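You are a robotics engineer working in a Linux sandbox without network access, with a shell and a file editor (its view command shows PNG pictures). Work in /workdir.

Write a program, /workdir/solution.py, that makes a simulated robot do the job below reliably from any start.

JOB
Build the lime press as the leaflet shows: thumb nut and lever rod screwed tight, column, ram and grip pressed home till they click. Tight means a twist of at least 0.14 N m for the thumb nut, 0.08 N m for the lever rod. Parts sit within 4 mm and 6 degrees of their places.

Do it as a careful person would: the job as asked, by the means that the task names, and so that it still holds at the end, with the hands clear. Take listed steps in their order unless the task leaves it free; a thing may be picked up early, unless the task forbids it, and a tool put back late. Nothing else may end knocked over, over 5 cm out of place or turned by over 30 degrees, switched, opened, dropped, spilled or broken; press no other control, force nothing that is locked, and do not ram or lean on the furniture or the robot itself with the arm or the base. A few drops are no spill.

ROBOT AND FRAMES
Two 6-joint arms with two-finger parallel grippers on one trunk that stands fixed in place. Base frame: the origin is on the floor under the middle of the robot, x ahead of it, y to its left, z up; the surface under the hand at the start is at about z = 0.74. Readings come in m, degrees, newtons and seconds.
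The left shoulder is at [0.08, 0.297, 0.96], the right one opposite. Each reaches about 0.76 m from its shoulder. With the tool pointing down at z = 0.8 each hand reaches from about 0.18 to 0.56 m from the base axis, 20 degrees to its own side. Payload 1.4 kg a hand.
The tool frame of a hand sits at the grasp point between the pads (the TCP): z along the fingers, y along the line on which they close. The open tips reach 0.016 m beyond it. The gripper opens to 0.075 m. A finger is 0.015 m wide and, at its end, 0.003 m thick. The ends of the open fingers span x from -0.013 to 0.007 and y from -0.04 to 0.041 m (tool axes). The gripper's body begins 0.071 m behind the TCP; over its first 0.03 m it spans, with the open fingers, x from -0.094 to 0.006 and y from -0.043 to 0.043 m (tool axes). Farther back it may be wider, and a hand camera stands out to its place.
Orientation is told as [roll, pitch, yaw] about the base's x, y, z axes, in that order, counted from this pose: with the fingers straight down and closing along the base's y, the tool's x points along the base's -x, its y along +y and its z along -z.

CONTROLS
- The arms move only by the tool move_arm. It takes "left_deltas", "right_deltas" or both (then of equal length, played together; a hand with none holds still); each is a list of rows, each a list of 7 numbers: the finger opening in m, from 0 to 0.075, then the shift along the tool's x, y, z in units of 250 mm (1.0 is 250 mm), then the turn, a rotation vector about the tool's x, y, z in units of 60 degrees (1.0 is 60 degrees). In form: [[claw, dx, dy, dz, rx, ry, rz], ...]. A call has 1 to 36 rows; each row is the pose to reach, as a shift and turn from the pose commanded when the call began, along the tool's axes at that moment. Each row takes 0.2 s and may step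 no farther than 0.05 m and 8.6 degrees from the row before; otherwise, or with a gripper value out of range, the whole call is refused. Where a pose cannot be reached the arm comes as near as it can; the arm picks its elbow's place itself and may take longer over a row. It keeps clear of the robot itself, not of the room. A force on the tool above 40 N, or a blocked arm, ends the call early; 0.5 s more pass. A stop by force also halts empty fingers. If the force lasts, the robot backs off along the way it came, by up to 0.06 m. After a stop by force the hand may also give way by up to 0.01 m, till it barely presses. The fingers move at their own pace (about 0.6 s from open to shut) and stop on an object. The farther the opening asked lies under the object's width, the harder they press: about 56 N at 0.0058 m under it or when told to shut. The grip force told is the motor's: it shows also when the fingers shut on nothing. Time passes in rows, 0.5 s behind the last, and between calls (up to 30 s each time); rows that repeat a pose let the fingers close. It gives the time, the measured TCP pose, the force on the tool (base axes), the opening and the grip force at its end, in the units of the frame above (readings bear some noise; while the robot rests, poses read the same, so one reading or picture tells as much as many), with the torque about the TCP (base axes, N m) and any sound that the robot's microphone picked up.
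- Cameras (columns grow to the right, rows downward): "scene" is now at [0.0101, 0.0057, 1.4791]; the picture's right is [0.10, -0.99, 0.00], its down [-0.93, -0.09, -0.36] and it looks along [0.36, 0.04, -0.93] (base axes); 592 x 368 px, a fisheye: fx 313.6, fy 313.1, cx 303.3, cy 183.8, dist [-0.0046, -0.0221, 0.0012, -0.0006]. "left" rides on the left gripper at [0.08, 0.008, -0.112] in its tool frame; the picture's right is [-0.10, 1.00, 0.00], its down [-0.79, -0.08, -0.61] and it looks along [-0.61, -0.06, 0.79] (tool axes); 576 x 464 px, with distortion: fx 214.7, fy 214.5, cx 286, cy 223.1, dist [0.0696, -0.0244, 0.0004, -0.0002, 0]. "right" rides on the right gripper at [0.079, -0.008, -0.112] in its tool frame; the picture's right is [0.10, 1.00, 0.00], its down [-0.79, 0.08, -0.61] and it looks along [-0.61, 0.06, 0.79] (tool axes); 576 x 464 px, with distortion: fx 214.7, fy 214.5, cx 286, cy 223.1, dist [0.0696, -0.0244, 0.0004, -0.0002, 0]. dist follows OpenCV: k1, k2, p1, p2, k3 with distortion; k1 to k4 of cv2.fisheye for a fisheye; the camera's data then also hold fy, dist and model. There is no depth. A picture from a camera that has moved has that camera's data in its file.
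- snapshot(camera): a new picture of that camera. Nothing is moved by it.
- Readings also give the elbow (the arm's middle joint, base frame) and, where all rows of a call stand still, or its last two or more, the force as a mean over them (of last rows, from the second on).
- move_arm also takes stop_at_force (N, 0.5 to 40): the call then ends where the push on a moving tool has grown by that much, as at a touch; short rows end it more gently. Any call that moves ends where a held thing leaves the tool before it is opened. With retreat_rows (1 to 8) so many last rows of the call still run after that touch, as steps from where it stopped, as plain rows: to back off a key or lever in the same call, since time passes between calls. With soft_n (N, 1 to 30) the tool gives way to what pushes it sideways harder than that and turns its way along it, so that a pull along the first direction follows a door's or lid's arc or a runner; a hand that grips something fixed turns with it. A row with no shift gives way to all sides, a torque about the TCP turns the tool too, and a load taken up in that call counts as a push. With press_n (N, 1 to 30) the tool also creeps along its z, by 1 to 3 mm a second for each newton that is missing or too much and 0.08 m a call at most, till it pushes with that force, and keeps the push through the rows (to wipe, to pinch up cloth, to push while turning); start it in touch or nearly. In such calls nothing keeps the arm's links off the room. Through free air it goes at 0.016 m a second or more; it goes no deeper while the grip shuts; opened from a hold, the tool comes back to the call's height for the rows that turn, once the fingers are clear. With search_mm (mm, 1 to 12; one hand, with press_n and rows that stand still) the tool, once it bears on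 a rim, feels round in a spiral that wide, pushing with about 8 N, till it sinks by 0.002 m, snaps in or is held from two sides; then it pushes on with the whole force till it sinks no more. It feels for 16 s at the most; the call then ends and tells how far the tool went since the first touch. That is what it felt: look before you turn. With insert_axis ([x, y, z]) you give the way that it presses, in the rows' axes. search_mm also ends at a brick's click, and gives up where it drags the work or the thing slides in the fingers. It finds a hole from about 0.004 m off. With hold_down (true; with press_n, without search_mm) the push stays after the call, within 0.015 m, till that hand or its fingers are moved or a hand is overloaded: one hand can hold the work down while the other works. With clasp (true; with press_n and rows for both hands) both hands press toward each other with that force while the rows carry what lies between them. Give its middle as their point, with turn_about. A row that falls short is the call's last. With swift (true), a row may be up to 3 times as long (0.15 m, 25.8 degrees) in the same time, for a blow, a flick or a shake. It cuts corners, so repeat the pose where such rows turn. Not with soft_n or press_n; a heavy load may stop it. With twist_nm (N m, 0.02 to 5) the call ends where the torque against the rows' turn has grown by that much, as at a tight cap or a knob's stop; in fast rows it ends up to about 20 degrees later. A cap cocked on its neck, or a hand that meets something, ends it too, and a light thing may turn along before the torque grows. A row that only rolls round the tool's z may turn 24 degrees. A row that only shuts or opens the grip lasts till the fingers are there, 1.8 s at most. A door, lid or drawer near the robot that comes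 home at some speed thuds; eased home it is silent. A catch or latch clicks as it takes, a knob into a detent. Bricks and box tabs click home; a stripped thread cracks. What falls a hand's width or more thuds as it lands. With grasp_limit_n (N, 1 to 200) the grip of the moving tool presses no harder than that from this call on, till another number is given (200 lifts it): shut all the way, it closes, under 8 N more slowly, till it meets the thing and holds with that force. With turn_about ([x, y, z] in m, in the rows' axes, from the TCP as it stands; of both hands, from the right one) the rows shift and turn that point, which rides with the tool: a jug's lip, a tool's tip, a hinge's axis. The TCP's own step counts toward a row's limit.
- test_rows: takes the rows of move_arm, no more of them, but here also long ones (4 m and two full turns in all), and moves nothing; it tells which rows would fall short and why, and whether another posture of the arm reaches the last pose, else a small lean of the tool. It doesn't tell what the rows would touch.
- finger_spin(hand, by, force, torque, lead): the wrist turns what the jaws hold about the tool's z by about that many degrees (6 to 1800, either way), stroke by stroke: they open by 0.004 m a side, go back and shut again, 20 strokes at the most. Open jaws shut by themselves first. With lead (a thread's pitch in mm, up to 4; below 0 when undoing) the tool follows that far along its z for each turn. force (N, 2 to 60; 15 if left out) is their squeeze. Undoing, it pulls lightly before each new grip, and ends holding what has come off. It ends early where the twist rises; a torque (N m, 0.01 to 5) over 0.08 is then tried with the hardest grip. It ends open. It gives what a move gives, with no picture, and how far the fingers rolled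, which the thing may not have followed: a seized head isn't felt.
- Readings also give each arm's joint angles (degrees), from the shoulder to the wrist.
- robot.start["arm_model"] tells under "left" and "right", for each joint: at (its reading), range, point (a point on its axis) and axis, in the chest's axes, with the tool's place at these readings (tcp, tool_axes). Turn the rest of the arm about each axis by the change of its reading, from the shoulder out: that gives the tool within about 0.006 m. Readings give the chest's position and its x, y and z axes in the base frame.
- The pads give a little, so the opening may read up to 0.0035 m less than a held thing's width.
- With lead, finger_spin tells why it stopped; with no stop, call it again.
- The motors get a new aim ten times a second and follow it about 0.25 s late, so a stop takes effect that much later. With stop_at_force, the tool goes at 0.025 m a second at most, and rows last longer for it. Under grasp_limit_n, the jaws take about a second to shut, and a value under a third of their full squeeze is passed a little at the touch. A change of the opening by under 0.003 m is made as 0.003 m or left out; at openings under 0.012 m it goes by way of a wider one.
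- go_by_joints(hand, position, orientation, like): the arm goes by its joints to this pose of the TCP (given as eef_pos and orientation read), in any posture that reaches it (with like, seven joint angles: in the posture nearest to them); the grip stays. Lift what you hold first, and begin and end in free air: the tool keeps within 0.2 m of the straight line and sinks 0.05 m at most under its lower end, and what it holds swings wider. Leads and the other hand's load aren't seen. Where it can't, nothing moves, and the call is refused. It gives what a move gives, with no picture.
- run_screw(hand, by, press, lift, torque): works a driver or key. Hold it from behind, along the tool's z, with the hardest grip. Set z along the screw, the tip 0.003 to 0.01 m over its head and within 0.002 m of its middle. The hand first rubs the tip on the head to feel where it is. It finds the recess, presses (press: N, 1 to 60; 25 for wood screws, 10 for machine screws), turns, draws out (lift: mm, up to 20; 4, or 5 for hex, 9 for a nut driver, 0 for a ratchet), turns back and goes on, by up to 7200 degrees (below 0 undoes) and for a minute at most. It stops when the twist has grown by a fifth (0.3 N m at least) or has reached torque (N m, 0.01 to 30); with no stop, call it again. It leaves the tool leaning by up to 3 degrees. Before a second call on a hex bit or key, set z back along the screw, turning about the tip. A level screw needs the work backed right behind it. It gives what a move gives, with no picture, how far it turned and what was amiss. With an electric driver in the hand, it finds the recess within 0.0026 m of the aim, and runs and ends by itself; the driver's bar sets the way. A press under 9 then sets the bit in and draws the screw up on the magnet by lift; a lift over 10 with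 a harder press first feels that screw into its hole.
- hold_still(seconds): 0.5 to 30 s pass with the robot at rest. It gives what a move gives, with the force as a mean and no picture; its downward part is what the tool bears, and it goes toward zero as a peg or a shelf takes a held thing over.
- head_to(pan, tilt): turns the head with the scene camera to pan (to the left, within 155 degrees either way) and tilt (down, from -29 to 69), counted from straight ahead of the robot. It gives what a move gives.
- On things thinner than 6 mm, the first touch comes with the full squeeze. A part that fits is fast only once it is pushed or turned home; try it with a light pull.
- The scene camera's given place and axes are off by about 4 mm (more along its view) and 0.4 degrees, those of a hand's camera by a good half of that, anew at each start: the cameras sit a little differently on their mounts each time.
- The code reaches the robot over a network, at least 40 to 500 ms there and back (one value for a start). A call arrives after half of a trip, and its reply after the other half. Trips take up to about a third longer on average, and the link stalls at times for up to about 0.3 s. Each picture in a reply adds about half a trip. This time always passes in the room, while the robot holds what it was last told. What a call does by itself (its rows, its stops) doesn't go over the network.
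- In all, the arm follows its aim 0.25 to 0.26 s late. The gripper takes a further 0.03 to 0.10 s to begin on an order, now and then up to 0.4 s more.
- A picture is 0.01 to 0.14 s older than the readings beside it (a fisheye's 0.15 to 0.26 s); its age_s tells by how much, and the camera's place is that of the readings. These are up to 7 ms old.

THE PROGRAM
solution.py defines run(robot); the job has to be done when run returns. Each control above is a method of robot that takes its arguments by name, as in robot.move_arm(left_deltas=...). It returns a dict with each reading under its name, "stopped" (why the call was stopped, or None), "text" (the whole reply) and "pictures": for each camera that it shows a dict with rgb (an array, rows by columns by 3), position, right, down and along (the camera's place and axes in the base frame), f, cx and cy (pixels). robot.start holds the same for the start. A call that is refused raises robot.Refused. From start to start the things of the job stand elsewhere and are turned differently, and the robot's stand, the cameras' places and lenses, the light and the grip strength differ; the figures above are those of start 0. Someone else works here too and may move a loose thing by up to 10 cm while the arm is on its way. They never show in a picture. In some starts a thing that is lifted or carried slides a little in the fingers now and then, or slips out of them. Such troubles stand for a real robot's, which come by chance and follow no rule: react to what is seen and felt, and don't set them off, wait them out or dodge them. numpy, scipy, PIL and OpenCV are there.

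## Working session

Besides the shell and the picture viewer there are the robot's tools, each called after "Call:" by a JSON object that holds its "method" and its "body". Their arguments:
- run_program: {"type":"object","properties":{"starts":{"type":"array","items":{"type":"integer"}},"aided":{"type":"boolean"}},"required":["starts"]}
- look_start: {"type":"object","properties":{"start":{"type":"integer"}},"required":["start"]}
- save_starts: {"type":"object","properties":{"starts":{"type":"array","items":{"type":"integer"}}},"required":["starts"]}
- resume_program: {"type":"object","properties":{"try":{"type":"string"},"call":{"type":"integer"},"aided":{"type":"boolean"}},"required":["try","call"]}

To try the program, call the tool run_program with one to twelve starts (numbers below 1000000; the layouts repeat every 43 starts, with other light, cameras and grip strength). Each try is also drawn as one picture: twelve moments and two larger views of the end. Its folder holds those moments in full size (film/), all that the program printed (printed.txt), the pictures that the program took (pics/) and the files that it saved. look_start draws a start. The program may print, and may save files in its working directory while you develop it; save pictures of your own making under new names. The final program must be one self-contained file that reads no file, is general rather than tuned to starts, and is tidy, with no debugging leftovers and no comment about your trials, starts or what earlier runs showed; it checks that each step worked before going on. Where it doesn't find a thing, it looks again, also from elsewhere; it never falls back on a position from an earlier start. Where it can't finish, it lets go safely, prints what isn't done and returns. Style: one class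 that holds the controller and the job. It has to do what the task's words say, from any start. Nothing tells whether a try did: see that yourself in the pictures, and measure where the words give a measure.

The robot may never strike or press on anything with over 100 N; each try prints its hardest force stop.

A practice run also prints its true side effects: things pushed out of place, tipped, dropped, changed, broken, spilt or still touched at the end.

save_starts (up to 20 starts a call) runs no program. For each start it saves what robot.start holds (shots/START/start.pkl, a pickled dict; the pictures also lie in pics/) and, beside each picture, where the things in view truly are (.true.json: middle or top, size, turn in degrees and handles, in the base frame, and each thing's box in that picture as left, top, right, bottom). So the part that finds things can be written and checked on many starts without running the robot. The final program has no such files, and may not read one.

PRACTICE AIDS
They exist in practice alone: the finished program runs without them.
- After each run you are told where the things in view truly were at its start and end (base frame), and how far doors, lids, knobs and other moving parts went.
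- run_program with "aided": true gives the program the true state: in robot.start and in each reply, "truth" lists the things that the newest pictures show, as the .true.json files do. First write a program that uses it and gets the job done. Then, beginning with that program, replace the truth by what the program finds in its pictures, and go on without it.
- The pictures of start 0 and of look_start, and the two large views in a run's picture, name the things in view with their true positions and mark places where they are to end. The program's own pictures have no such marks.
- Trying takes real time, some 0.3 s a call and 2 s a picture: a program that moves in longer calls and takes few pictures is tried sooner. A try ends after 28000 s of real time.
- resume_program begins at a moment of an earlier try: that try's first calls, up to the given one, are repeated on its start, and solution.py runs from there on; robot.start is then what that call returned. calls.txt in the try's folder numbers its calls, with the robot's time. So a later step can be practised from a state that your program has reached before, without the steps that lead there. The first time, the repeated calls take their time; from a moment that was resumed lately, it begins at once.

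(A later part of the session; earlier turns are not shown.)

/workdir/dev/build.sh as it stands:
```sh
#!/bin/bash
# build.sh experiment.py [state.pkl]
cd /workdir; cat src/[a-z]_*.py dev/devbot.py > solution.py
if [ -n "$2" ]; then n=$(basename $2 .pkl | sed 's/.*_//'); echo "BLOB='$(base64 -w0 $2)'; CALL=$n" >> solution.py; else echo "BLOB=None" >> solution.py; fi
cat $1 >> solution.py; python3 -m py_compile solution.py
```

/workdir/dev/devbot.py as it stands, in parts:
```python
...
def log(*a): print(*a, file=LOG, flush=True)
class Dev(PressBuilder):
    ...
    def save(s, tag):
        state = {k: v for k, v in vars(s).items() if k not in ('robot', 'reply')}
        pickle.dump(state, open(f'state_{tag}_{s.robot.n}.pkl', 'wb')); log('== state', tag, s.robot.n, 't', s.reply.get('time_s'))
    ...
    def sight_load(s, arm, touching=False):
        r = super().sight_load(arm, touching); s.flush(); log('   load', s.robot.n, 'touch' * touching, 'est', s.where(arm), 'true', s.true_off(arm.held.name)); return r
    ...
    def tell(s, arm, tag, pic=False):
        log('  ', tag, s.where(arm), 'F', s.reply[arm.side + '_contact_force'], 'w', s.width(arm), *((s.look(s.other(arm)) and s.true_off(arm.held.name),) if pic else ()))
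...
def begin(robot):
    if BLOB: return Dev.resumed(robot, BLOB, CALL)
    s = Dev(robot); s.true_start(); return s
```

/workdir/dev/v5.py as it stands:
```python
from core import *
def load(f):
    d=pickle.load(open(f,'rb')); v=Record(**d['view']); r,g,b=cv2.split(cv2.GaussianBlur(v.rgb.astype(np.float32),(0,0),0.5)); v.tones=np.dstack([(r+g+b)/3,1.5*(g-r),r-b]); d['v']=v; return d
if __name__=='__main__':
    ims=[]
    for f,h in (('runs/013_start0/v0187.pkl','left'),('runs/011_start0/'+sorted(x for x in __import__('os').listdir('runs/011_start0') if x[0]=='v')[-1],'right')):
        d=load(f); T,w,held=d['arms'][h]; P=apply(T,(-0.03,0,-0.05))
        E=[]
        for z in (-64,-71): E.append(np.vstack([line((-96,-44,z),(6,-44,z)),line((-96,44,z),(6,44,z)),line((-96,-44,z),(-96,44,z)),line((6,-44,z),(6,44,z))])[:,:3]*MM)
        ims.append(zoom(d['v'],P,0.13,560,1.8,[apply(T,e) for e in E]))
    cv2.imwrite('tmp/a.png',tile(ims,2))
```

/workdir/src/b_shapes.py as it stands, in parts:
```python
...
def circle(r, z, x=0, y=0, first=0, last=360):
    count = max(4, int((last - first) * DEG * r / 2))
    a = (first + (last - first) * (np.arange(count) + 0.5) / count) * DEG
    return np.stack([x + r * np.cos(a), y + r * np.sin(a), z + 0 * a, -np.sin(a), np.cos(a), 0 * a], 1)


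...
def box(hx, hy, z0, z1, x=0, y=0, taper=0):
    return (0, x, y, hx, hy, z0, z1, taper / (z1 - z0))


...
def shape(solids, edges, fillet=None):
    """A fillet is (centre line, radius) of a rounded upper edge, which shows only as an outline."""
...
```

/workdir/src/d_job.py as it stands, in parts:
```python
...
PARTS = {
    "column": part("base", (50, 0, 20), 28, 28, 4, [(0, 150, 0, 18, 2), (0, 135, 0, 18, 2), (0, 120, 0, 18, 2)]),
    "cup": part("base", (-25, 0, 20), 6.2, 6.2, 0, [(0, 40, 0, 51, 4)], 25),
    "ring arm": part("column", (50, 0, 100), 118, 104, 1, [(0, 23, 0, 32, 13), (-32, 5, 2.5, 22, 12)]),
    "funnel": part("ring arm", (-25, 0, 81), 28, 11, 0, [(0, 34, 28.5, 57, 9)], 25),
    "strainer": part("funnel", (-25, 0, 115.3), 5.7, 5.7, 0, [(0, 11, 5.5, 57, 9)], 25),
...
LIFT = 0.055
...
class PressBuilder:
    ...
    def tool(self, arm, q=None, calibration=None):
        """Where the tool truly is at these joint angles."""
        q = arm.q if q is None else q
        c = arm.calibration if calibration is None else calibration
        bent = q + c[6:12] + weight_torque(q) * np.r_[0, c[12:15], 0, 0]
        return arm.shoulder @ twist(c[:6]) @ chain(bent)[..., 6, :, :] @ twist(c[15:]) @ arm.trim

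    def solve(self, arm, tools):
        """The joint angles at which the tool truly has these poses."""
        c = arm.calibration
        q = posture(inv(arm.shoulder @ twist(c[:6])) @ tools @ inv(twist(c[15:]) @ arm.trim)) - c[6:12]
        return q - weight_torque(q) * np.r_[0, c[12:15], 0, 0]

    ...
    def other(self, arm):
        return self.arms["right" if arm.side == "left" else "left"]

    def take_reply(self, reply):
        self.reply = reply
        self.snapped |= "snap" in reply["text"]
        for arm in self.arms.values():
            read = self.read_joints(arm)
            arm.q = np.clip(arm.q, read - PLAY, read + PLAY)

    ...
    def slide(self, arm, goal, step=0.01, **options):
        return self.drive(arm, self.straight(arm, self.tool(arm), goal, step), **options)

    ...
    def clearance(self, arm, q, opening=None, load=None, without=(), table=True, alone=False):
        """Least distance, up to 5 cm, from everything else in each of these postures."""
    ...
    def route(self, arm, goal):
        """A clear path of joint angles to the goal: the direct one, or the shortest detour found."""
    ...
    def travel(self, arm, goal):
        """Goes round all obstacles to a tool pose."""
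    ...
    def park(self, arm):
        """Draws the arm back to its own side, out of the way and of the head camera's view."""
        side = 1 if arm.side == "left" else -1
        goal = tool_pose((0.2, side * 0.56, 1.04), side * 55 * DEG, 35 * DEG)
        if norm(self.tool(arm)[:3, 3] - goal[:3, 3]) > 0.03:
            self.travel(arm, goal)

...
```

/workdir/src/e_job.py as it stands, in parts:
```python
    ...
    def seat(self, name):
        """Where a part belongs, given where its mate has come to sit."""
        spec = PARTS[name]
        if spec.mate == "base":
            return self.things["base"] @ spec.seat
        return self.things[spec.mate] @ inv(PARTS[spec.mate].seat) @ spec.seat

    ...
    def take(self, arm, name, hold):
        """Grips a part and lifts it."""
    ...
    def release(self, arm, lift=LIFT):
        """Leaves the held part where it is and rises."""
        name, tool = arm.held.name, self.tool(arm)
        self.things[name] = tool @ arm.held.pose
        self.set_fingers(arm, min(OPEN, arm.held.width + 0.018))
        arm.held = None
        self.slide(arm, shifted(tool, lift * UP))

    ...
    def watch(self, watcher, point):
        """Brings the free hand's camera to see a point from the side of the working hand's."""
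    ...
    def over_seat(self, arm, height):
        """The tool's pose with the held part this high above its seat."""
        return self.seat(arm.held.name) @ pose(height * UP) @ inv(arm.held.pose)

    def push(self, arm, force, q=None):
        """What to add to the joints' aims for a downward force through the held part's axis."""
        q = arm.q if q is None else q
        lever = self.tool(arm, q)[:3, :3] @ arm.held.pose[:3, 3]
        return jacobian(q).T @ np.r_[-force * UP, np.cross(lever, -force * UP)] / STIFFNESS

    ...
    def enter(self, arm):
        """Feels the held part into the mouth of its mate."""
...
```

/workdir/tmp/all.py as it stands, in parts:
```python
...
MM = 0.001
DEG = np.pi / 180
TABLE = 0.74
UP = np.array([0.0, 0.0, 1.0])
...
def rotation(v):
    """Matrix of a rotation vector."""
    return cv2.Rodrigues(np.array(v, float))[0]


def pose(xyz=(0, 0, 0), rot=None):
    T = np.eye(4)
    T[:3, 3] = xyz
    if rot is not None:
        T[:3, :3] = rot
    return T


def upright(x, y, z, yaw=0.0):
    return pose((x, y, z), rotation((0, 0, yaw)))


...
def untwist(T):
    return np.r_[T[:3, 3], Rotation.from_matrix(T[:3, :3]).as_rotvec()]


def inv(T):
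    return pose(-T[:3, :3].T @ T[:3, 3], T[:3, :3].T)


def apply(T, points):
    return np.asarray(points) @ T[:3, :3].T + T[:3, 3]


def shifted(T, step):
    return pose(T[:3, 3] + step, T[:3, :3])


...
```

```bash
cd /workdir && tail -30 runs/016_start0/log.txt | cut -c1-220; echo ------; head -40 runs/020_start0/log.txt | cut -c1-220; tail -12 runs/016_start0/calls.txt | cut -c1-200; ls runs/016_start0 | head -80 | tr '\n' ' '
```

```text
   down 4 [ 0.9  1.  10.8  0.2 -0.3  0.2] F [-1.1, -1.3, 5.7] w 0.0558 (array([ 2. ,  1. ,  9.5, 91. ]), 2)
{'name': 'funnel', 'centre': [0.37, -0.069, 0.841], 'size': [0.058, 0.058, 0.04], 'yaw': -1.0, 'tilt': 1, 'foot_top_z': [0.82, 0.861], 'n': 318}
== state funnel 318 t 609.7
--- strainer left (0, 25, 0) score 4.9
 part 322 strainer True [ 0.9 -7.1 -0.2  0.  -0.   0. ]
 width 0.0558 16.1 bias [ 0.3   2.16 -0.17 -2.2  -0.24 -0.05]
 press 338 left share 0.48 312 [-0.56  0.39 -0.75 -0.07 -0.08 -0.02]
 load 338 left share 0.44 119 moved(tool) [-0.7 -0.3  0.3 -0.5  0.8  0.2] sd [0.3 0.2 0.6 0.4 0.4 0.5] est [ 6.8 -5.4  1.4 -0.   0.3  0. ] true (array([ 3. , -5. , -1.5, 90. ]), 3)
 press 340 right share 0.51 352 [ 0.    0.47  0.47 -0.01 -0.    0.05]
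 load 340 right share 0.25 120 moved(tool) [ 0.1 -0.1  0.2 -0.2 -0.3  0.1] sd [0.2 0.2 0.3 0.3 0.3 0.5] est [ 6.8 -5.5  1.6  0.1 -0.1  0. ] true (array([ 3. , -5. , -1.5, 90. ]), 3)
== state strainerhover 340 t 662.1
   down 0 [ 1.3 -0.1 -0.1 -0.1 -0.4  0.1] F [2.5, -1.2, 2.3] w 0.0556 (array([-2. ,  0. , -3.5, 90. ]), 4)
   down -4 [ 1.  -0.4 -0.4 -0.2 -0.3  0.1] F [1.1, -0.6, 2.4] w 0.0556 (array([-2. ,  0. , -3.5, 90. ]), 4)
   down -8 [ 0.9 -0.4 -1.2 -0.2 -0.3  0. ] F [1.6, -1.0, 5.0] w 0.0556 (array([-2. ,  0. , -3.5, 90. ]), 4)
{'name': 'strainer cone', 'centre': [0.37, -0.069, 0.867], 'size': [0.058, 0.058, 0.025], 'yaw': -1.0, 'tilt': 1, 'foot_top_z': [0.854, 0.88], 'n': 360}
== state strainer 360 t 683.7
--- dome right (0, 25, 0) score 5.0
 part 363 dome True [-0.2  0.7  0.  -0.   0.   0. ]
 width 0.0181 34.0 bias [ 0.05 -0.06 -0.37  0.36  0.05  0.02]
 press 372 right share 0.46 356 [-0.46  0.81 -0.2   0.    0.13  0.07]
 load 372 right share 0.52 91 moved(tool) [ 0.  -0.1  0.9  0.1 -1.5  0. ] sd [0.5 0.3 0.7 0.4 0.6 0.5] est [-1.7  1.3 30.6  1.2  0.4 -0.2] true (array([  -2. ,    1. ,   30.5, -165. ]), 1)
 press 374 left share 0.38 421 [ 0.97  0.19  0.52  0.03 -0.06  0.05]
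 load 374 left share 0.44 66 moved(tool) [ 0.   0.  -0.1 -0.   0.1 -0. ] sd [0.3 0.3 0.3 0.4 0.5 0.5] est [-1.3  1.4 30.6  1.1  0.4 -0.2] true (array([  -2. ,    1. ,   30.5, -165. ]), 1)
== state domehover 374 t 720.7
   down 12 [ 1.7 -0.9 11.2 -0.1 -0.4 -0.2] F [-0.2, 0.7, 1.3] w 0.0181 (array([   1. ,    0. ,   11.5, -165. ]), 2)
   down 6 [ 0.9  0.1  6.7  0.1 -0.3 -0. ] F [-0.5, -1.6, 0.2] w 0.0181 (array([   1. ,    0. ,    6.5, -165. ]), 1)
   down 0 [ 1.2  0.2  1.3  0.1 -0.3 -0. ] F [0.8, -0.7, 1.1] w 0.0181 (array([   1. ,    0. ,    1.5, -165. ]), 1)
   down -6 [ 2.3  1.   0.9  0.2 -0.5 -0. ] F [-0.1, -1.2, 5.0] w 0.0181 (array([   1. ,    1. ,    1.5, -165. ]), 1)
{'name': 'pressing dome', 'centre': [0.371, -0.069, 0.878], 'size': [0.046, 0.046, 0.04], 'yaw': 105.0, 'tilt': 1, 'foot_top_z': [0.857, 0.898], 'n': 389}
== state dome 389 t 737.4
------
--- sleeve right (0, 45, 0) score 3.8 stop None cpu 0.1 t 738.4
      fit 394 sleeve 0.51/146 [-1.7 2.3 -0.2 -0.0 -0.0 0.3]
      fit 412 press 0.54/234 [-0.3 -0.7 -0.4 0.1 0.0 0.1]
      fit 412 sleeve 0.74/81 [0.4 0.2 -0.2 -0.0 0.6 -0.1]
      fit 412 press 0.38/430 [-0.3 0.0 0.4 0.0 -0.1 -0.1]
      fit 412 sleeve 0.38/56 [-1.1 -0.5 0.5 0.3 -0.1 0.0]
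   load 412  est [1.2 -1.7 93.5 -0.1 0.7 -0.5] true ('[1.0 -2.0 93.0]', 'yaw', 0.0, 'tilt', 0)
   probe (3 calls) [-0.2 1.0 65.2 0.1 0.5 0.4] F [-1.5, -1.9, 0.1] w 0.0252
check {'sleeve': np.float64(0.7013569718586568)} [0.2 0.1 0.3 -0.3 0.2 -0.0] ('[0.0 0.0 0.0]', 'yaw', 0.0, 'tilt', 1)
      fit 423 press 0.43/243 [0.8 0.5 0.2 0.1 0.1 -0.1]
      fit 423 sleeve 0.70/115 [0.8 0.1 -0.3 -0.4 0.8 0.0]
      fit 423 press 0.38/313 [0.1 0.1 0.2 0.1 -0.1 -0.0]
      fit 423 sleeve 0.46/119 [-0.5 -0.4 0.6 0.1 -0.6 -0.2]
== state sleeve 423 t 808.0
('[2.0 1.0 1.2]', 'yaw', 195.0, 'tilt', 10)
--- gear head left (1, 0, 0) score 4.4 stop [403.5 158.5 740.0 0.0 0.0 12.0] cpu 1.4 t 808.0
      fit 426 gear head 0.50/330 [-1.7 2.8 -0.3 0.0 0.0 -0.3]
--- gear head right (1, 25, 0) score 5.8 stop None cpu 0.1 t 855.6
      fit 448 gear head 0.63/339 [2.4 -1.7 -0.1 0.0 -0.0 1.1]
      fit 459 press 0.46/441 [0.4 0.2 0.4 -0.0 -0.2 -0.0]
      fit 459 gear head 0.60/163 [1.1 0.6 1.3 0.4 -1.1 0.4]
      fit 459 press 0.36/462 [-0.3 -0.7 0.5 0.1 -0.1 -0.1]
      fit 459 gear head 0.47/237 [0.0 -0.5 -0.7 -0.2 0.1 -0.0]
   load 459  est [-1.4 -2.0 50.2 0.1 0.3 0.5] true ('[-1.0 -1.0 51.0]', 'yaw', 1.0, 'tilt', 0)
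   probe (8 calls) [1.5 0.7 26.4 -0.3 0.3 -0.2] F [1.0, -0.3, 0.6] w 0.0277
check {'gear head': np.float64(0.6265577998312548)} [0.4 -0.2 -0.1 0.5 -1.7 0.2] ('[-0.0 0.0 -1.0]', 'yaw', 0.0, 'tilt', 2)
      fit 473 press 0.45/329 [-0.4 -0.4 -0.4 -0.1 0.1 -0.0]
      fit 473 gear head 0.63/335 [0.9 -0.2 -0.7 0.6 -1.8 0.2]
      fit 473 press 0.34/342 [0.1 0.1 -0.1 0.1 -0.1 -0.1]
      fit 473 gear head 0.51/289 [-0.5 -0.0 0.5 -0.1 0.0 0.0]
== state gearhead 473 t 916.5
('[2.0 1.0 1.2]', 'yaw', 195.0, 'tilt', 11)
--- ram right (0, 25, 0) score 5.4 stop None cpu 0.2 t 916.5
      fit 476 ram 0.48/85 [-1.3 -0.5 0.0 0.1 -0.1 -0.0]
      fit 490 press 0.46/338 [0.0 0.3 -0.1 0.1 -0.0 0.0]
      fit 490 ram 0.72/89 [0.8 0.0 -0.9 0.1 -0.4 -0.0]
      fit 490 gear head 0.62/332 [0.3 0.3 -0.4 -0.0 -0.0 -0.1]
      fit 490 press 0.34/469 [0.2 -1.3 1.5 -0.1 -0.1 -0.1]
      fit 490 ram 0.52/78 [0.2 0.1 0.0 -0.0 0.0 -0.0]
      fit 490 gear head 0.41/294 [0.3 -0.0 -0.1 0.0 0.0 -0.1]
378 726.8 s move_arm
379 727.2 s snapshot
380 728.8 s move_arm
381 729.2 s snapshot
382 731.1 s move_arm
383 731.5 s snapshot
384 733.3 s move_arm
385 733.6 s snapshot
386 735.3 s move_arm
387 737.4 s move_arm
388 737.8 s snapshot
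389 738.4 s snapshot
calls.txt film film.png log.txt pics printed.txt solution.py state_dome_389.pkl state_domehover_374.pkl state_funnel_318.pkl state_funnelhover_305.pkl state_strainer_360.pkl state_strainerhover_340.pkl v0288.pkl v0303.pkl v0305.pkl v0310.pkl v0312.pkl v0314.pkl v0317.pkl v0318.pkl v0322.pkl v0338.pkl v0340.pkl v0352.pkl v0354.pkl v0356.pkl v0359.pkl v0360.pkl v0363.pkl v0372.pkl v0374.pkl v0379.pkl v0381.pkl v0383.pkl v0385.pkl v0388.pkl v0389.pkl 
```

```bash
cd /workdir && cat > dev/x11.py <<'E'
def run(robot):
    s = begin(robot)
    def see(tag):
        r = s.robot.snapshot(camera='scene'); log(tag, s.robot.n, [(n, s.robot.truth[n]['tilt'], s.robot.truth[n]['yaw'], s.robot.truth[n]['centre'], s.robot.truth[n]['n']) for n in ('funnel', 'strainer', 'dome') if n in s.robot.truth])
    see('resume'); s.take_reply(s.robot.hold_still(seconds=5)); see('still')
    for n in ('funnel', 'strainer', 'dome'): s.things[n] = s.things['base'] @ PARTS[n].seat
    s.clutter = [(shape([box(300, 200, 0, 90, 50, 680)], [circle(1, 0)]), s.things['base']), (shape([box(30, 212, -20, 302, 29)], [circle(1, 0)]), upright(.681, .079, TABLE, 4 * DEG) @ pose((-0.0965, 0, 0), rotation((0, 28 * DEG, 0))))]
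    plan = s.plan('sleeve'); arm = plan.arm
    for a in s.arms.values(): log(a.side, untwist(s.tool(a)) * U, a.q / DEG)
    s.park(s.other(arm)); see('parked')
    arm.opening = plan.take.opening
    goal = shifted(s.things['sleeve'] @ plan.take.tool, LIFT * UP); q = s.solve(arm, goal); path = s.route(arm, q)
    log('path', len(path)); 
    for p in path: log('   ', s.tool(arm, p)[:3, 3] * 1e3, p / DEG, s.clearance(arm, p[None]) * 1e3)
    s.travel(arm, goal); see('over sleeve')
    s.take(arm, 'sleeve', plan.take); arm.held.pose = arm.held.pose @ plan.take.tool @ inv(plan.give.tool); see('taken')
    spec = PARTS['sleeve']
    s.travel(arm, s.over_seat(arm, spec.clear + 0.025)); see('over column'); log(untwist(s.tool(arm)) * U)
    s.slide(arm, s.over_seat(arm, spec.clear + 0.009), 0.005, learn=True)
    s.watch(s.other(arm), apply(s.seat(arm.held.name), (spec.clear + 0.01) * UP)); see('watch')
    s.sight_load(arm); s.slide(arm, s.over_seat(arm, spec.entry + 0.006), 0.005); s.enter(arm); see('entered'); s.save('sleevein')
    for h in (50, 30, 20, 10, 0):
        s.slide(arm, s.over_seat(arm, h * MM), 0.006, push=s.push(arm, 1.5)); s.tell(arm, 'down'); see(h); log(s.clearance(arm, arm.q[None], without=['column']) * 1e3)
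    s.release(arm, 0.05); see('released')
E
dev/build.sh dev/x11.py runs/016_start0/state_dome_389.pkl
```

```text
(no output)
```

Call:
{"method": "resume_program", "body": {"try": "016_start0", "call": 389, "aided": true}}

```text
start 0: the program ran to its end; ended at 819 s after 41 calls; force stops 0; side effects: none; picture: runs/021_start0/film.png
truly, at the start (base frame, m): juice cup middle [0.267, 0.058, 0.767], turned -174.0 degrees; ring arm middle [0.465, 0.171, 0.757], turned 47.0 degrees; funnel middle [0.46, -0.33, 0.784], turned -94.0 degrees; strainer cone middle [0.299, 0.305, 0.752], turned 76.0 degrees; pressing dome middle [0.222, -0.294, 0.76], turned 103.0 degrees; spacer sleeve middle [0.22, 0.182, 0.759], turned 22.0 degrees; gear head middle [0.452, 0.318, 0.756], turned -138.0 degrees; square column middle [0.464, -0.264, 0.853], turned -94.0 degrees; thumb nut middle [0.434, -0.185, 0.749], turned -33.0 degrees; ram middle [0.456, -0.384, 0.797], turned -94.0 degrees; lever rod middle [0.453, -0.424, 0.803], turned -94.0 degrees; lever grip middle [0.305, -0.304, 0.752], turned -88.0 degrees; parts holder middle [0.459, -0.336, 0.767], turned -94.0 degrees; crank middle [0.449, 0.518, 0.762], turned -82.0 degrees; leaflet middle [0.681, 0.079, 0.873], turned -86.0 degrees; steel comb middle [0.549, 0.503, 0.781], turned -90.0 degrees
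truly, at the end (base frame, m): juice cup middle [0.37, -0.07, 0.787], turned -90.0 degrees; ring arm middle [0.399, -0.07, 0.856], turned -90.0 degrees; funnel middle [0.37, -0.07, 0.841], turned 5.0 degrees; strainer cone middle [0.369, -0.07, 0.869], turned -1.0 degrees; pressing dome middle [0.372, -0.069, 0.88], turned 105.0 degrees; spacer sleeve middle [0.445, -0.07, 0.893], turned -90.0 degrees; gear head middle [0.452, 0.318, 0.756], turned -138.0 degrees; square column middle [0.445, -0.07, 0.859], turned -90.0 degrees; thumb nut middle [0.434, -0.185, 0.749], turned -33.0 degrees; lever grip middle [0.305, -0.304, 0.752], turned -88.0 degrees; press base middle [0.395, -0.07, 0.764], turned -90.0 degrees; leaflet middle [0.681, 0.079, 0.873], turned -86.0 degrees; parts holder middle [0.457, -0.336, 0.767], turned -93.0 degrees
```

```bash
cd /workdir && cut -c1-260 runs/021_start0/log.txt
```

```text
resume 390 [('funnel', 1, 5.0, [0.37, -0.07, 0.841], 390), ('strainer', 10, -1.0, [0.369, -0.07, 0.87], 390), ('dome', 10, 105.0, [0.372, -0.069, 0.88], 390)]
still 392 [('funnel', 1, 5.0, [0.37, -0.07, 0.841], 392), ('strainer', 10, -1.0, [0.369, -0.07, 0.87], 392), ('dome', 10, 105.0, [0.372, -0.069, 0.88], 392)]
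--- sleeve right (0, 45, 0) score 3.8 stop None cpu 0.1 t 745.1
left [ 225.76  -38.49 1008.33   18.11  129.91   -6.93] [-74.48   3.69 102.01  46.38 -38.31 -47.49]
right [ 374.41  -72.71  942.36 -113.59  112.84   23.91] [ 32.23  18.9   91.08  56.68 -20.47 -57.94]
parked 395 [('funnel', 1, 5.0, [0.37, -0.07, 0.841], 395), ('strainer', 10, -1.0, [0.369, -0.07, 0.87], 395), ('dome', 10, 105.0, [0.372, -0.069, 0.88], 395)]
path 22
    [371.48 -61.21 939.1 ] [ 33.66  19.51  91.12  55.41 -20.86 -57.22] [25.49]
    [368.14 -49.74 935.85] [ 35.09  20.11  91.16  54.14 -21.25 -56.5 ] [28.32]
    [364.37 -38.32 932.6 ] [ 36.51  20.72  91.19  52.86 -21.64 -55.78] [32.81]
    [360.19 -26.96 929.36] [ 37.94  21.33  91.23  51.59 -22.03 -55.06] [40.34]
    [355.59 -15.69 926.12] [ 39.37  21.94  91.27  50.31 -22.42 -54.34] [48.01]
    [350.57  -4.51 922.89] [ 40.8   22.55  91.31  49.04 -22.81 -53.62] [50.]
    [339.31  17.51 916.45] [ 43.65  23.76  91.38  46.49 -23.59 -52.18] [50.]
    [326.41  38.96 910.04] [ 46.51  24.98  91.46  43.95 -24.37 -50.74] [50.]
    [319.37  49.43 906.84] [ 47.94  25.59  91.5   42.67 -24.76 -50.02] [44.93]
    [311.93  59.72 903.66] [ 49.37  26.2   91.54  41.4  -25.15 -49.3 ] [40.72]
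    [304.1   69.81 900.48] [ 50.79  26.8   91.58  40.13 -25.54 -48.57] [38.33]
    [295.9   79.69 897.31] [ 52.22  27.41  91.61  38.85 -25.94 -47.85] [38.17]
    [287.32  89.33 894.16] [ 53.65  28.02  91.65  37.58 -26.33 -47.13] [40.45]
    [278.37  98.73 891.01] [ 55.08  28.63  91.69  36.31 -26.72 -46.41] [45.02]
    [259.41 116.75 884.75] [ 57.93  29.84  91.77  33.76 -27.5  -44.97] [50.]
    [253.49 130.29 872.41] [ 59.05  31.79  92.34  29.62 -28.46 -44.15] [50.]
    [246.76 143.1  860.16] [ 60.17  33.75  92.91  25.48 -29.42 -43.34] [50.]
    [239.26 155.13 848.04] [ 61.29  35.7   93.48  21.33 -30.37 -42.52] [45.28]
    [235.23 160.85 842.03] [ 61.85  36.67  93.76  19.26 -30.85 -42.11] [39.62]
    [231.03 166.36 836.05] [ 62.41  37.65  94.05  17.19 -31.33 -41.7 ] [34.01]
    [226.65 171.65 830.12] [ 62.97  38.62  94.33  15.12 -31.81 -41.29] [28.05]
    [222.11 176.73 824.23] [ 63.53  39.6   94.62  13.05 -32.29 -40.88] [22.41]
over sleeve 397 [('funnel', 1, 5.0, [0.37, -0.07, 0.841], 397), ('strainer', 10, -1.0, [0.369, -0.07, 0.87], 397), ('dome', 10, 105.0, [0.372, -0.069, 0.88], 397)]
      fit 399 sleeve 0.52/139 [-1.3 1.9 -0.2 -0.0 -0.0 0.3]
taken 405 [('funnel', 1, 5.0, [0.37, -0.07, 0.841], 405), ('strainer', 10, -1.0, [0.369, -0.07, 0.87], 405), ('dome', 10, 105.0, [0.372, -0.069, 0.88], 405)]
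over column 407 [('funnel', 1, 5.0, [0.37, -0.07, 0.841], 407), ('strainer', 10, -1.0, [0.369, -0.07, 0.87], 407), ('dome', 10, 105.0, [0.372, -0.069, 0.88], 407)]
[ 440.25  -70.96 1012.79   -0.35  135.11   -0.06]
watch 410 [('funnel', 1, 5.0, [0.37, -0.07, 0.841], 410), ('strainer', 10, -1.0, [0.369, -0.07, 0.87], 410), ('dome', 10, 105.0, [0.372, -0.069, 0.88], 410)]
      fit 412 press 0.53/236 [-0.5 -0.4 -0.5 0.2 0.0 0.1]
      fit 412 sleeve 0.76/81 [1.0 0.1 -0.2 -0.0 0.5 -0.0]
      fit 412 press 0.39/342 [-0.4 -0.2 0.5 -0.1 -0.2 -0.0]
      fit 412 sleeve 0.40/54 [-1.5 -0.3 0.8 0.2 -0.4 0.1]
   load 412  est [-1.1 -0.5 96.1 -0.4 0.6 0.2] true ('[-1.0 -1.0 95.0]', 'yaw', 1.0, 'tilt', 0)
   probe (3 calls) [-0.2 -0.8 66.4 -0.3 0.2 -0.0] F [-0.6, -0.8, 1.0] w 0.0252
entered 417 [('funnel', 1, 5.0, [0.37, -0.07, 0.841], 417), ('strainer', 10, -1.0, [0.369, -0.07, 0.87], 417), ('dome', 10, 105.0, [0.372, -0.069, 0.88], 417)]
== state sleevein 417 t 803.0
   down [-0.5 -0.1 47.3 -0.4 0.5 -0.1] F [-0.3, 0.7, 1.9] w 0.0252
50 419 [('funnel', 1, 5.0, [0.37, -0.07, 0.841], 419), ('strainer', 10, -1.0, [0.369, -0.07, 0.869], 419), ('dome', 10, 105.0, [0.372, -0.069, 0.88], 419)]
[50.]
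   down [-0.5 0.3 28.2 -0.2 0.4 0.2] F [0.6, 0.6, 2.1] w 0.0252
30 421 [('funnel', 1, 5.0, [0.37, -0.07, 0.841], 421), ('strainer', 10, -1.0, [0.369, -0.07, 0.869], 421), ('dome', 10, 105.0, [0.372, -0.069, 0.88], 421)]
[40.96]
   down [-0.6 -0.3 17.3 -0.4 0.5 0.1] F [1.0, 0.6, 1.5] w 0.0252
20 423 [('funnel', 1, 5.0, [0.37, -0.07, 0.841], 423), ('strainer', 10, -1.0, [0.369, -0.07, 0.869], 423), ('dome', 10, 105.0, [0.372, -0.069, 0.88], 423)]
[30.07]
   down [-0.6 -0.6 8.0 -0.3 0.3 -0.0] F [1.9, 0.1, 1.3] w 0.0252
10 425 [('funnel', 1, 5.0, [0.37, -0.07, 0.841], 425), ('strainer', 10, -1.0, [0.369, -0.07, 0.869], 425), ('dome', 10, 105.0, [0.372, -0.069, 0.88], 425)]
[20.76]
   down [-0.4 -0.2 0.7 -0.2 0.3 -0.1] F [0.1, -0.4, 3.7] w 0.0252
0 427 [('funnel', 1, 5.0, [0.37, -0.07, 0.841], 427), ('strainer', 11, -1.0, [0.369, -0.07, 0.87], 427), ('dome', 11, 105.0, [0.372, -0.069, 0.88], 427)]
[13.46]
released 430 [('funnel', 1, 5.0, [0.37, -0.07, 0.841], 430), ('strainer', 11, -1.0, [0.369, -0.07, 0.869], 430), ('dome', 11, 105.0, [0.372, -0.069, 0.88], 430)]
```

```bash
cd /workdir && cat dev/v7.py dev/core.py; ls runs/021_start0 runs/021_start0/pics | head -60 | tr '\n' ' '
```

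```text
from v5 import *
def show(run,n,name,half=0.05,size=380,gain=1.5,draw=True):
    d=load(f'runs/{run}_start0/v{n:04d}.pkl'); v=d['v']
    T=d['things'].get(name)
    for h,(tool,w,held) in d['arms'].items():
        if held and held['name']==name: T=tool@held['pose']
    E=visible_edges(v,[(SHAPES[name],T)],[(SHAPES[k],P) for k,P in d['things'].items() if k!=name])
    return label(zoom(v,apply(T,SHAPES[name].middle),half,size,gain,[E] if draw else []),f'{run} {n} {name}')
if __name__=='__main__':
    a=sys.argv[1:]; draw=a[0]!='-'; a=a[0 if draw else 1:]
    cv2.imwrite('tmp/a.png',tile([show(x.split(':')[0],int(x.split(':')[1]),x.split(':')[2].replace('_',' '),*map(float,x.split(':')[3:]),draw=draw) for x in a],4))
"""loads the src files into one namespace"""
import glob,pickle,sys,time
_src=''.join(open(_f).read() for _f in sorted(glob.glob('/workdir/src/[a-z]_*.py'))); open('/workdir/tmp/all.py','w').write(_src); exec(compile(_src,'/workdir/tmp/all.py','exec'))
np.set_printoptions(precision=3,suppress=True,linewidth=200)
def tile(ims,n):
    h=max(i.shape[0] for i in ims); w=max(i.shape[1] for i in ims)
    ims=[np.pad(i,((0,h-i.shape[0]),(0,w-i.shape[1]),(0,0))) for i in ims]
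    while len(ims)%n: ims.append(ims[0]*0)
    return np.vstack([np.hstack(ims[i:i+n]) for i in range(0,len(ims),n)])
def label(im,t,y=14):
    cv2.putText(im,str(t),(3,y),cv2.FONT_HERSHEY_SIMPLEX,0.45,(255,0,255),1,cv2.LINE_AA); return im
def zoom(view,P,half,n=300,gain=1.2,edges=(),mask=False):
    """virtual upright view aimed at P with edge points drawn"""
    c=view.pose[:3,3]; z=np.array(P)-c; D=norm(z); z=z/D
    x=np.cross(z,UP) if abs(z[2])<0.97 else view.pose[:3,0]*(1 if view.fisheye else -1); x=x-z*(x@z); x/=norm(x); y=np.cross(z,x)
    a,b=np.meshgrid(*[((np.arange(n)+.5)/n*2-1)*half]*2)
    m=project(view,apply(inv(view.pose),P+a[...,None]*x+b[...,None]*y)).astype(np.float32)
    im=np.clip(cv2.remap(np.ascontiguousarray(view.rgb[...,::-1]),m,None,cv2.INTER_CUBIC)*gain,0,255).astype(np.uint8)
    if mask:
        f=cv2.remap(view.free,m,None,cv2.INTER_NEAREST); im[cv2.Canny(f*255,50,100)>0]=(255,255,0)
    for E,col in zip(edges,((255,0,255),(0,255,255),(0,0,255),(255,128,0))):
        v=E[:,:3]-c; u=np.stack([v@x,v@y],1)/(v@z)[:,None]*D/half*n/2+n/2-0.5
        for p in u: cv2.circle(im,tuple(np.round(p*8).astype(int)),5,col,-1,cv2.LINE_AA,3)
    return im
def read_pose(r,h): return pose(r[h+'_eef_pos'],Rotation.from_euler('xyz',r[h+'_orientation'],degrees=True).as_matrix()@np.diag([-1.,1,-1]))
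import json
def truth_file(s,cam='scene'):
    T=json.load(open(f'/workdir/shots/{s}/pics/000_{cam}.true.json')); return [v for v in T.values() if isinstance(v,list)][0]
runs/021_start0: calls.txt film film.png log.txt pics printed.txt solution.py state_sleevein_417.pkl v0399.pkl v0411.pkl v0412.pkl  runs/021_start0/pics: 447_left.json 447_left.png 448_scene.json 448_scene.png 450_scene.json 450_scene.png 453_scene.json 453_scene.png 455_scene.json 455_scene.png 457_right.json 457_right.png 463_scene.json 463_scene.png 465_scene.json 465_scene.png 468_scene.json 468_scene.png 469_right.json 469_right.png 470_left.json 470_left.png 475_scene.json 475_scene.png 477_scene.json 477_scene.png 479_scene.json 479_scene.png 481_scene.json 481_scene.png 483_scene.json 483_scene.png 485_scene.json 485_scene.png 488_scene.json 488_scene.png 
```

```bash
cd /workdir/dev && python3 v7.py - 016:389:strainer:0.06 021:411:strainer:0.06 021:412:strainer:0.06 016:388:strainer:0.06 016:360:strainer:0.06 016:359:strainer:0.06 016:318:funnel:0.06 016:317:funnel:0.06 2>&1 | tail -3 || true; cd ..; ls -la tmp/a.png; cat dev/v5.py | head -20
```

```text
    d=pickle.load(open(f,'rb')); v=Record(**d['view']); r,g,b=cv2.split(cv2.GaussianBlur(v.rgb.astype(np.float32),(0,0),0.5)); v.tones=np.dstack([(r+g+b)/3,1.5*(g-r),r-b]); d['v']=v; return d
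                  ~~~~^^^^^^^^
FileNotFoundError: [Errno 2] No such file or directory: 'runs/016_start0/v0389.pkl'
-rw-r--r-- 1 agent agent 515709 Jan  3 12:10 tmp/a.png
from core import *
def load(f):
    d=pickle.load(open(f,'rb')); v=Record(**d['view']); r,g,b=cv2.split(cv2.GaussianBlur(v.rgb.astype(np.float32),(0,0),0.5)); v.tones=np.dstack([(r+g+b)/3,1.5*(g-r),r-b]); d['v']=v; return d
if __name__=='__main__':
    ims=[]
    for f,h in (('runs/013_start0/v0187.pkl','left'),('runs/011_start0/'+sorted(x for x in __import__('os').listdir('runs/011_start0') if x[0]=='v')[-1],'right')):
        d=load(f); T,w,held=d['arms'][h]; P=apply(T,(-0.03,0,-0.05))
        E=[]
        for z in (-64,-71): E.append(np.vstack([line((-96,-44,z),(6,-44,z)),line((-96,44,z),(6,44,z)),line((-96,-44,z),(-96,44,z)),line((6,-44,z),(6,44,z))])[:,:3]*MM)
        ims.append(zoom(d['v'],P,0.13,560,1.8,[apply(T,e) for e in E]))
    cv2.imwrite('tmp/a.png',tile(ims,2))
```

```bash
cd /workdir && python3 dev/v7.py - 016:389:strainer:0.06 021:411:strainer:0.06 021:412:strainer:0.06 016:388:strainer:0.06 016:360:strainer:0.06 016:359:strainer:0.06 016:318:funnel:0.06 016:317:funnel:0.06 2>&1 | tail -3
```

```text
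(no output)
```

View /workdir/tmp/a.png

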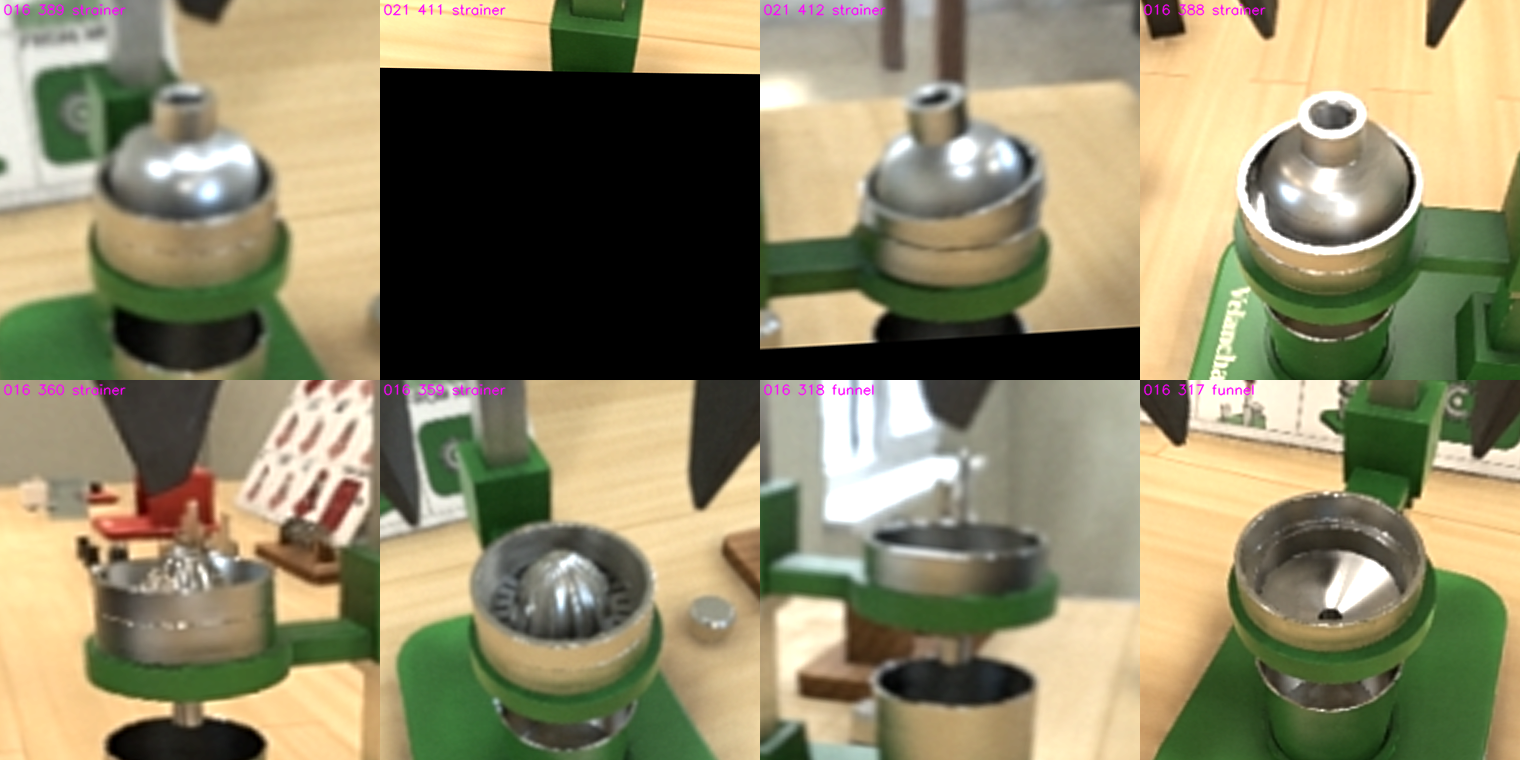

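```bash
cd /workdir && cat dev/lathe.py dev/m3.py; ls runs/020_start0/v*.pkl | tr '\n' ' '; tail -32 runs/020_start0/log.txt | cut -c1-200
```

```text
"""fits the profile of a turned part to saved views.  model(p) -> (profile, circles)"""
from v5 import *
exec(open('dev/devbot.py').read().split('class Spy')[0])
def sample(model,p,eye):
    prof,circs=model(p); E=[]
    a=(np.arange(48)+.5)*2*np.pi/48
    for r,z in circs: E.append(np.stack([r*np.cos(a),r*np.sin(a),z+0*a,-np.sin(a),np.cos(a),0*a],1))
    for (r0,z0),(r1,z1) in zip(prof,prof[1:]):
        if z1-z0<1e-6: continue
        c=(r0-(r0-r1)/(z1-z0)*(eye[2]-z0))/np.hypot(*eye[:2]); t=(np.arange(5)[:,None]+.5)/5
        for sg in(-1,1):
            an=np.arctan2(eye[1],eye[0])+sg*np.arccos(np.clip(c,-1,1)); A,B=(np.array([r*np.cos(an),r*np.sin(an),z]) for r,z in((r0,z0),(r1,z1)))
            e=np.hstack([A+t*(B-A),np.tile((B-A)/norm(B-A),(5,1))]); e[:,2]+=1e4*(abs(c)>=1); E.append(e)
    return np.vstack(E)*[MM,MM,MM,1,1,1]
def form_of(model,p):
    prof,circs=model(p); return shape(turned(*prof),[circle(*c) for c in circs])
def gather(name,specs):
    out=[]
    for run,n in specs:
        d=load(f'runs/{run}_start0/v{n:04d}.pkl'); v=d['v']; T=d['things'].get(name); sd=spread(np.array([1.5,1.5,1.]),np.array([1,1,.01]))
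        for h,(tool,w,held) in d['arms'].items():
            if held and held['name']==name: T=tool@held['pose']; sd=spread(1.5,np.array([2,2,.01]))
        if name in d['truth'] and name!='grip':
            t=d['truth'][name]; T=shifted(T,np.array(t['centre'])-apply(T,(0,0,t['size'][2]/2)))
        out.append(Record(v=v,T=T,sd=sd,others=[(SHAPES[k],P) for k,P in d['things'].items() if k!=name],tag=f'{run}:{n}',step=np.zeros(6)))
    return out
def lathe(name,model,p,specs,psd=1.0,half=0.045):
    V=gather(name,specs); keys=list(p); p0=dict(p); p=dict(p)
    for w in V: w.step=fit(w.v,[(form_of(model,p),w.T)],w.T,w.sd,w.others).step
    for window in (3,3,2,2,2,1.5,1.5):
        n=len(keys); H=np.zeros((n+6*len(V),)*2); g=np.zeros(len(H)); form=form_of(model,p)
        for i,k in enumerate(keys): H[i,i]=1/psd**2; g[i]=(p0[k]-p[k])/psd**2
        for j,w in enumerate(V):
            T=w.T@twist(w.step); eye=apply(inv(T),w.v.pose[:3,3]); E=sample(model,p,eye/MM)
            ok=(E[:,2]<1)&~hidden(form.solids,E[:,:3],eye); W=np.hstack([apply(T,E[:,:3]),E[:,3:]@T[:3,:3].T]); ok&=is_free(w.v,apply(inv(w.v.pose),W[:,:3]))
            for o,P in w.others: ok&=~hidden(o.solids,apply(inv(P),W[:,:3]),apply(inv(P),w.v.pose[:3,3]))
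            off,con,trav=edge_profiles(w.v,W[ok],T,int(np.ceil(window)))
            a,b,c=con[:,:-2],con[:,1:-1],con[:,2:]; pk=b*(b>=a)*(b>c)*np.exp(-(off[1:-1]/window)**2); k=pk.argmax(1); r=np.arange(len(k)); a,b,c=a[r,k],b[r,k],c[r,k]
            gap=off[1:-1][k]+.5*np.clip(.5*(a-c)/(a-2*b+c-1e-9),-.5,.5); wt=(pk[r,k]>0)*(b>.015)*b/(b+.04)/(1+(gap/(.35*window))**2); w.share=wt.mean()
            J=np.zeros((len(gap),len(H))); J[:,n+6*j:n+6*j+6]=trav
            for i,kk in enumerate(keys): J[:,i]=np.clip(((sample(model,{**p,kk:p[kk]+.01},eye/MM)-E)[ok,:3]*trav[:,:3]).sum(1)/.01,-5,5)
            H+=J.T*wt@J/.16/3; g+=J.T*wt@gap/.16/3; s=slice(n+6*j,n+6*j+6); R=np.linalg.inv(w.sd); H[s,s]+=R; g[s]-=R@w.step
        x=np.linalg.solve(H,g)
        for i,k in enumerate(keys): p[k]+=x[i]
        for j,w in enumerate(V): w.step=w.step+x[n+6*j:n+6*j+6]
    sd=np.sqrt(np.diag(np.linalg.inv(H))); print(name,' '.join(f'{k}={p[k]:.1f}({sd[i]:.1f})' for i,k in enumerate(keys)))
    ims=[]
    for w in V:
        T=w.T@twist(w.step); print('  ',w.tag,'%.2f'%w.share,(w.step*U).round(1)[:5]); f=form_of(model,p)
        ims.append(label(zoom(w.v,apply(T,f.middle),half,380,1.5,[visible_edges(w.v,[(f,T)],w.others)]),w.tag))
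    return ims
from lathe import *
nut=lambda p:([(p['c'],0),(p['c'],p['z0']),(p['r'],p['z0']),(p['r'],p['z1']),(p['t'],p['h'])],[(p['c'],0),(p['r'],p['z0']),(p['r'],p['z1']),(p['t'],p['h'])])
ims=lathe('nut',nut,dict(c=9,z0=3,r=13.7,z1=14.5,t=11.5,h=17.5),[('017',475),('017',488),('017',489)],1.5,0.025)
d=load('runs/017_start0/v0489.pkl'); ims.append(zoom(d['v'],np.array([.447,-.069,.975]),0.025,380,0.9))
cv2.imwrite('tmp/a.png',tile(ims,4))
runs/020_start0/v0394.pkl runs/020_start0/v0411.pkl runs/020_start0/v0412.pkl runs/020_start0/v0422.pkl runs/020_start0/v0423.pkl runs/020_start0/v0426.pkl runs/020_start0/v0448.pkl runs/020_start0/v0458.pkl runs/020_start0/v0459.pkl runs/020_start0/v0472.pkl runs/020_start0/v0473.pkl runs/020_start0/v0476.pkl runs/020_start0/v0489.pkl runs/020_start0/v0490.pkl runs/020_start0/v0502.pkl runs/020_start0/v0504.pkl runs/020_start0/v0506.pkl runs/020_start0/v0508.pkl runs/020_start0/v0510.pkl runs/020_start0/v0518.pkl runs/020_start0/v0521.pkl runs/020_start0/v0522.pkl runs/020_start0/v0525.pkl runs/020_start0/v0538.pkl runs/020_start0/v0539.pkl runs/020_start0/v0548.pkl runs/020_start0/v0550.pkl runs/020_start0/v0552.pkl    down 6 [0.8 0.2 12.7 -0.0 -0.1 -0.1] F [0.8, 1.5, 7.5] w 0.0172 ('[0.0 0.0 11.0]', 'yaw', 106.0, 'tilt', 1)
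== state ramdown 510 t 983.4
   press 9 [0.3 -0.4 12.3 0.0 -0.3 0.1] F [-2.2, -0.9, 4.5] w 0.0169
   press 14 [-1.3 -1.6 11.2 -0.3 0.1 0.1] F [-2.5, -1.3, 8.9] w 0.0169
   press 19 [-2.5 -2.5 10.5 -0.5 0.5 0.1] F [0.9, -0.5, 13.9] w 0.0169
   press 24 [-3.8 -3.4 8.8 -0.8 0.8 0.0] F [0.2, -0.3, 19.1] w 0.0169
   press 30 [-5.7 -4.9 3.6 -1.4 1.6 0.0] F [0.7, 1.1, 23.7] w 0.0169
   press 0 [1.0 -0.2 13.1 -0.1 -0.2 -0.0] F [-1.7, -2.1, -0.5] w 0.0169
False
   clicked [1.0 -0.2 13.1 -0.1 -0.2 -0.0] F [-1.7, -2.1, -0.5] w 0.0169 ('[0.0 0.0 11.0]', 'yaw', 106.0, 'tilt', 1)
check {'ram': np.float64(0.27742696112815457)} [-0.2 0.3 0.8 -0.7 -0.9 -0.0] ('[0.0 0.0 11.0]', 'yaw', 106.0, 'tilt', 1)
      fit 522 press 0.52/456 [0.3 -0.6 -0.1 -0.0 -0.1 -0.0]
      fit 522 ram 0.28/55 [-0.2 0.3 0.8 -0.7 -0.9 -0.0]
      fit 522 press 0.38/369 [0.2 -0.1 -0.1 -0.0 0.0 -0.0]
      fit 522 ram 0.26/69 [0.3 0.0 -1.6 -0.5 0.6 -0.0]
== state ram 522 t 1000.0
('[2.0 1.0 0.2]', 'yaw', 195.0, 'tilt', 11)
--- rod right (0, 25, 0) score 4.5 stop None cpu 0.2 t 1000.0
      fit 525 rod 0.38/114 [-0.9 -0.3 -0.1 0.1 0.2 -0.0]
      fit 539 press 0.44/344 [-0.2 0.7 0.3 0.0 -0.0 0.0]
      fit 539 rod 0.53/73 [1.1 1.1 -0.2 0.5 -0.7 0.0]
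      fit 539 gear head 0.61/307 [0.0 -0.0 -0.4 0.1 -0.1 -0.0]
      fit 539 press 0.35/397 [0.6 0.1 0.9 0.0 -0.1 0.1]
      fit 539 rod 0.33/43 [-0.1 -0.2 0.2 0.2 -0.1 0.0]
      fit 539 gear head 0.44/299 [0.2 0.4 -0.1 -0.1 -0.0 -0.2]
   load 539  est [-0.7 -3.0 37.4 0.6 -0.8 -0.0] true ('[-3.0 -3.0 33.7]', 'yaw', 105.0, 'tilt', 2)
== state rodhover 539 t 1047.1
   probe (8 calls) [-0.3 -0.4 19.3 -0.4 0.5 0.0] F [0.3, -0.7, 0.6] w 0.0151
   in [-0.3 -0.4 19.3 -0.4 0.5 0.0] F [0.3, -0.7, 0.6] w 0.0151 ('[-1.0 0.0 15.7]', 'yaw', 105.0, 'tilt', 1)
   down 16 [0.5 -0.0 13.8 -0.3 0.3 0.2] F [2.9, 0.9, 0.5] w 0.0151 ('[-1.0 1.0 9.7]', 'yaw', 106.0, 'tilt', 1)
   down 10 [0.0 -0.1 13.3 -0.1 -0.1 0.2] F [2.6, 1.2, 4.3] w 0.0151 ('[-1.0 0.0 9.7]', 'yaw', 106.0, 'tilt', 1)
== state rodin 552 t 1062.7
```

```bash
cd /workdir && python3 dev/v7.py 020:489:ram:0.06 020:490:ram:0.06 020:538:rod:0.06 020:539:rod:0.06 020:476:ram:0.06 020:552:rod:0.06 2>&1 | tail -3; cp tmp/a.png tmp/b.png;  python3 dev/v7.py - 020:489:ram:0.06 020:490:ram:0.06 020:538:rod:0.06 020:539:rod:0.06 020:476:ram:0.06 020:552:rod:0.06 2>&1 | tail -3
```

```text
(no output)
```

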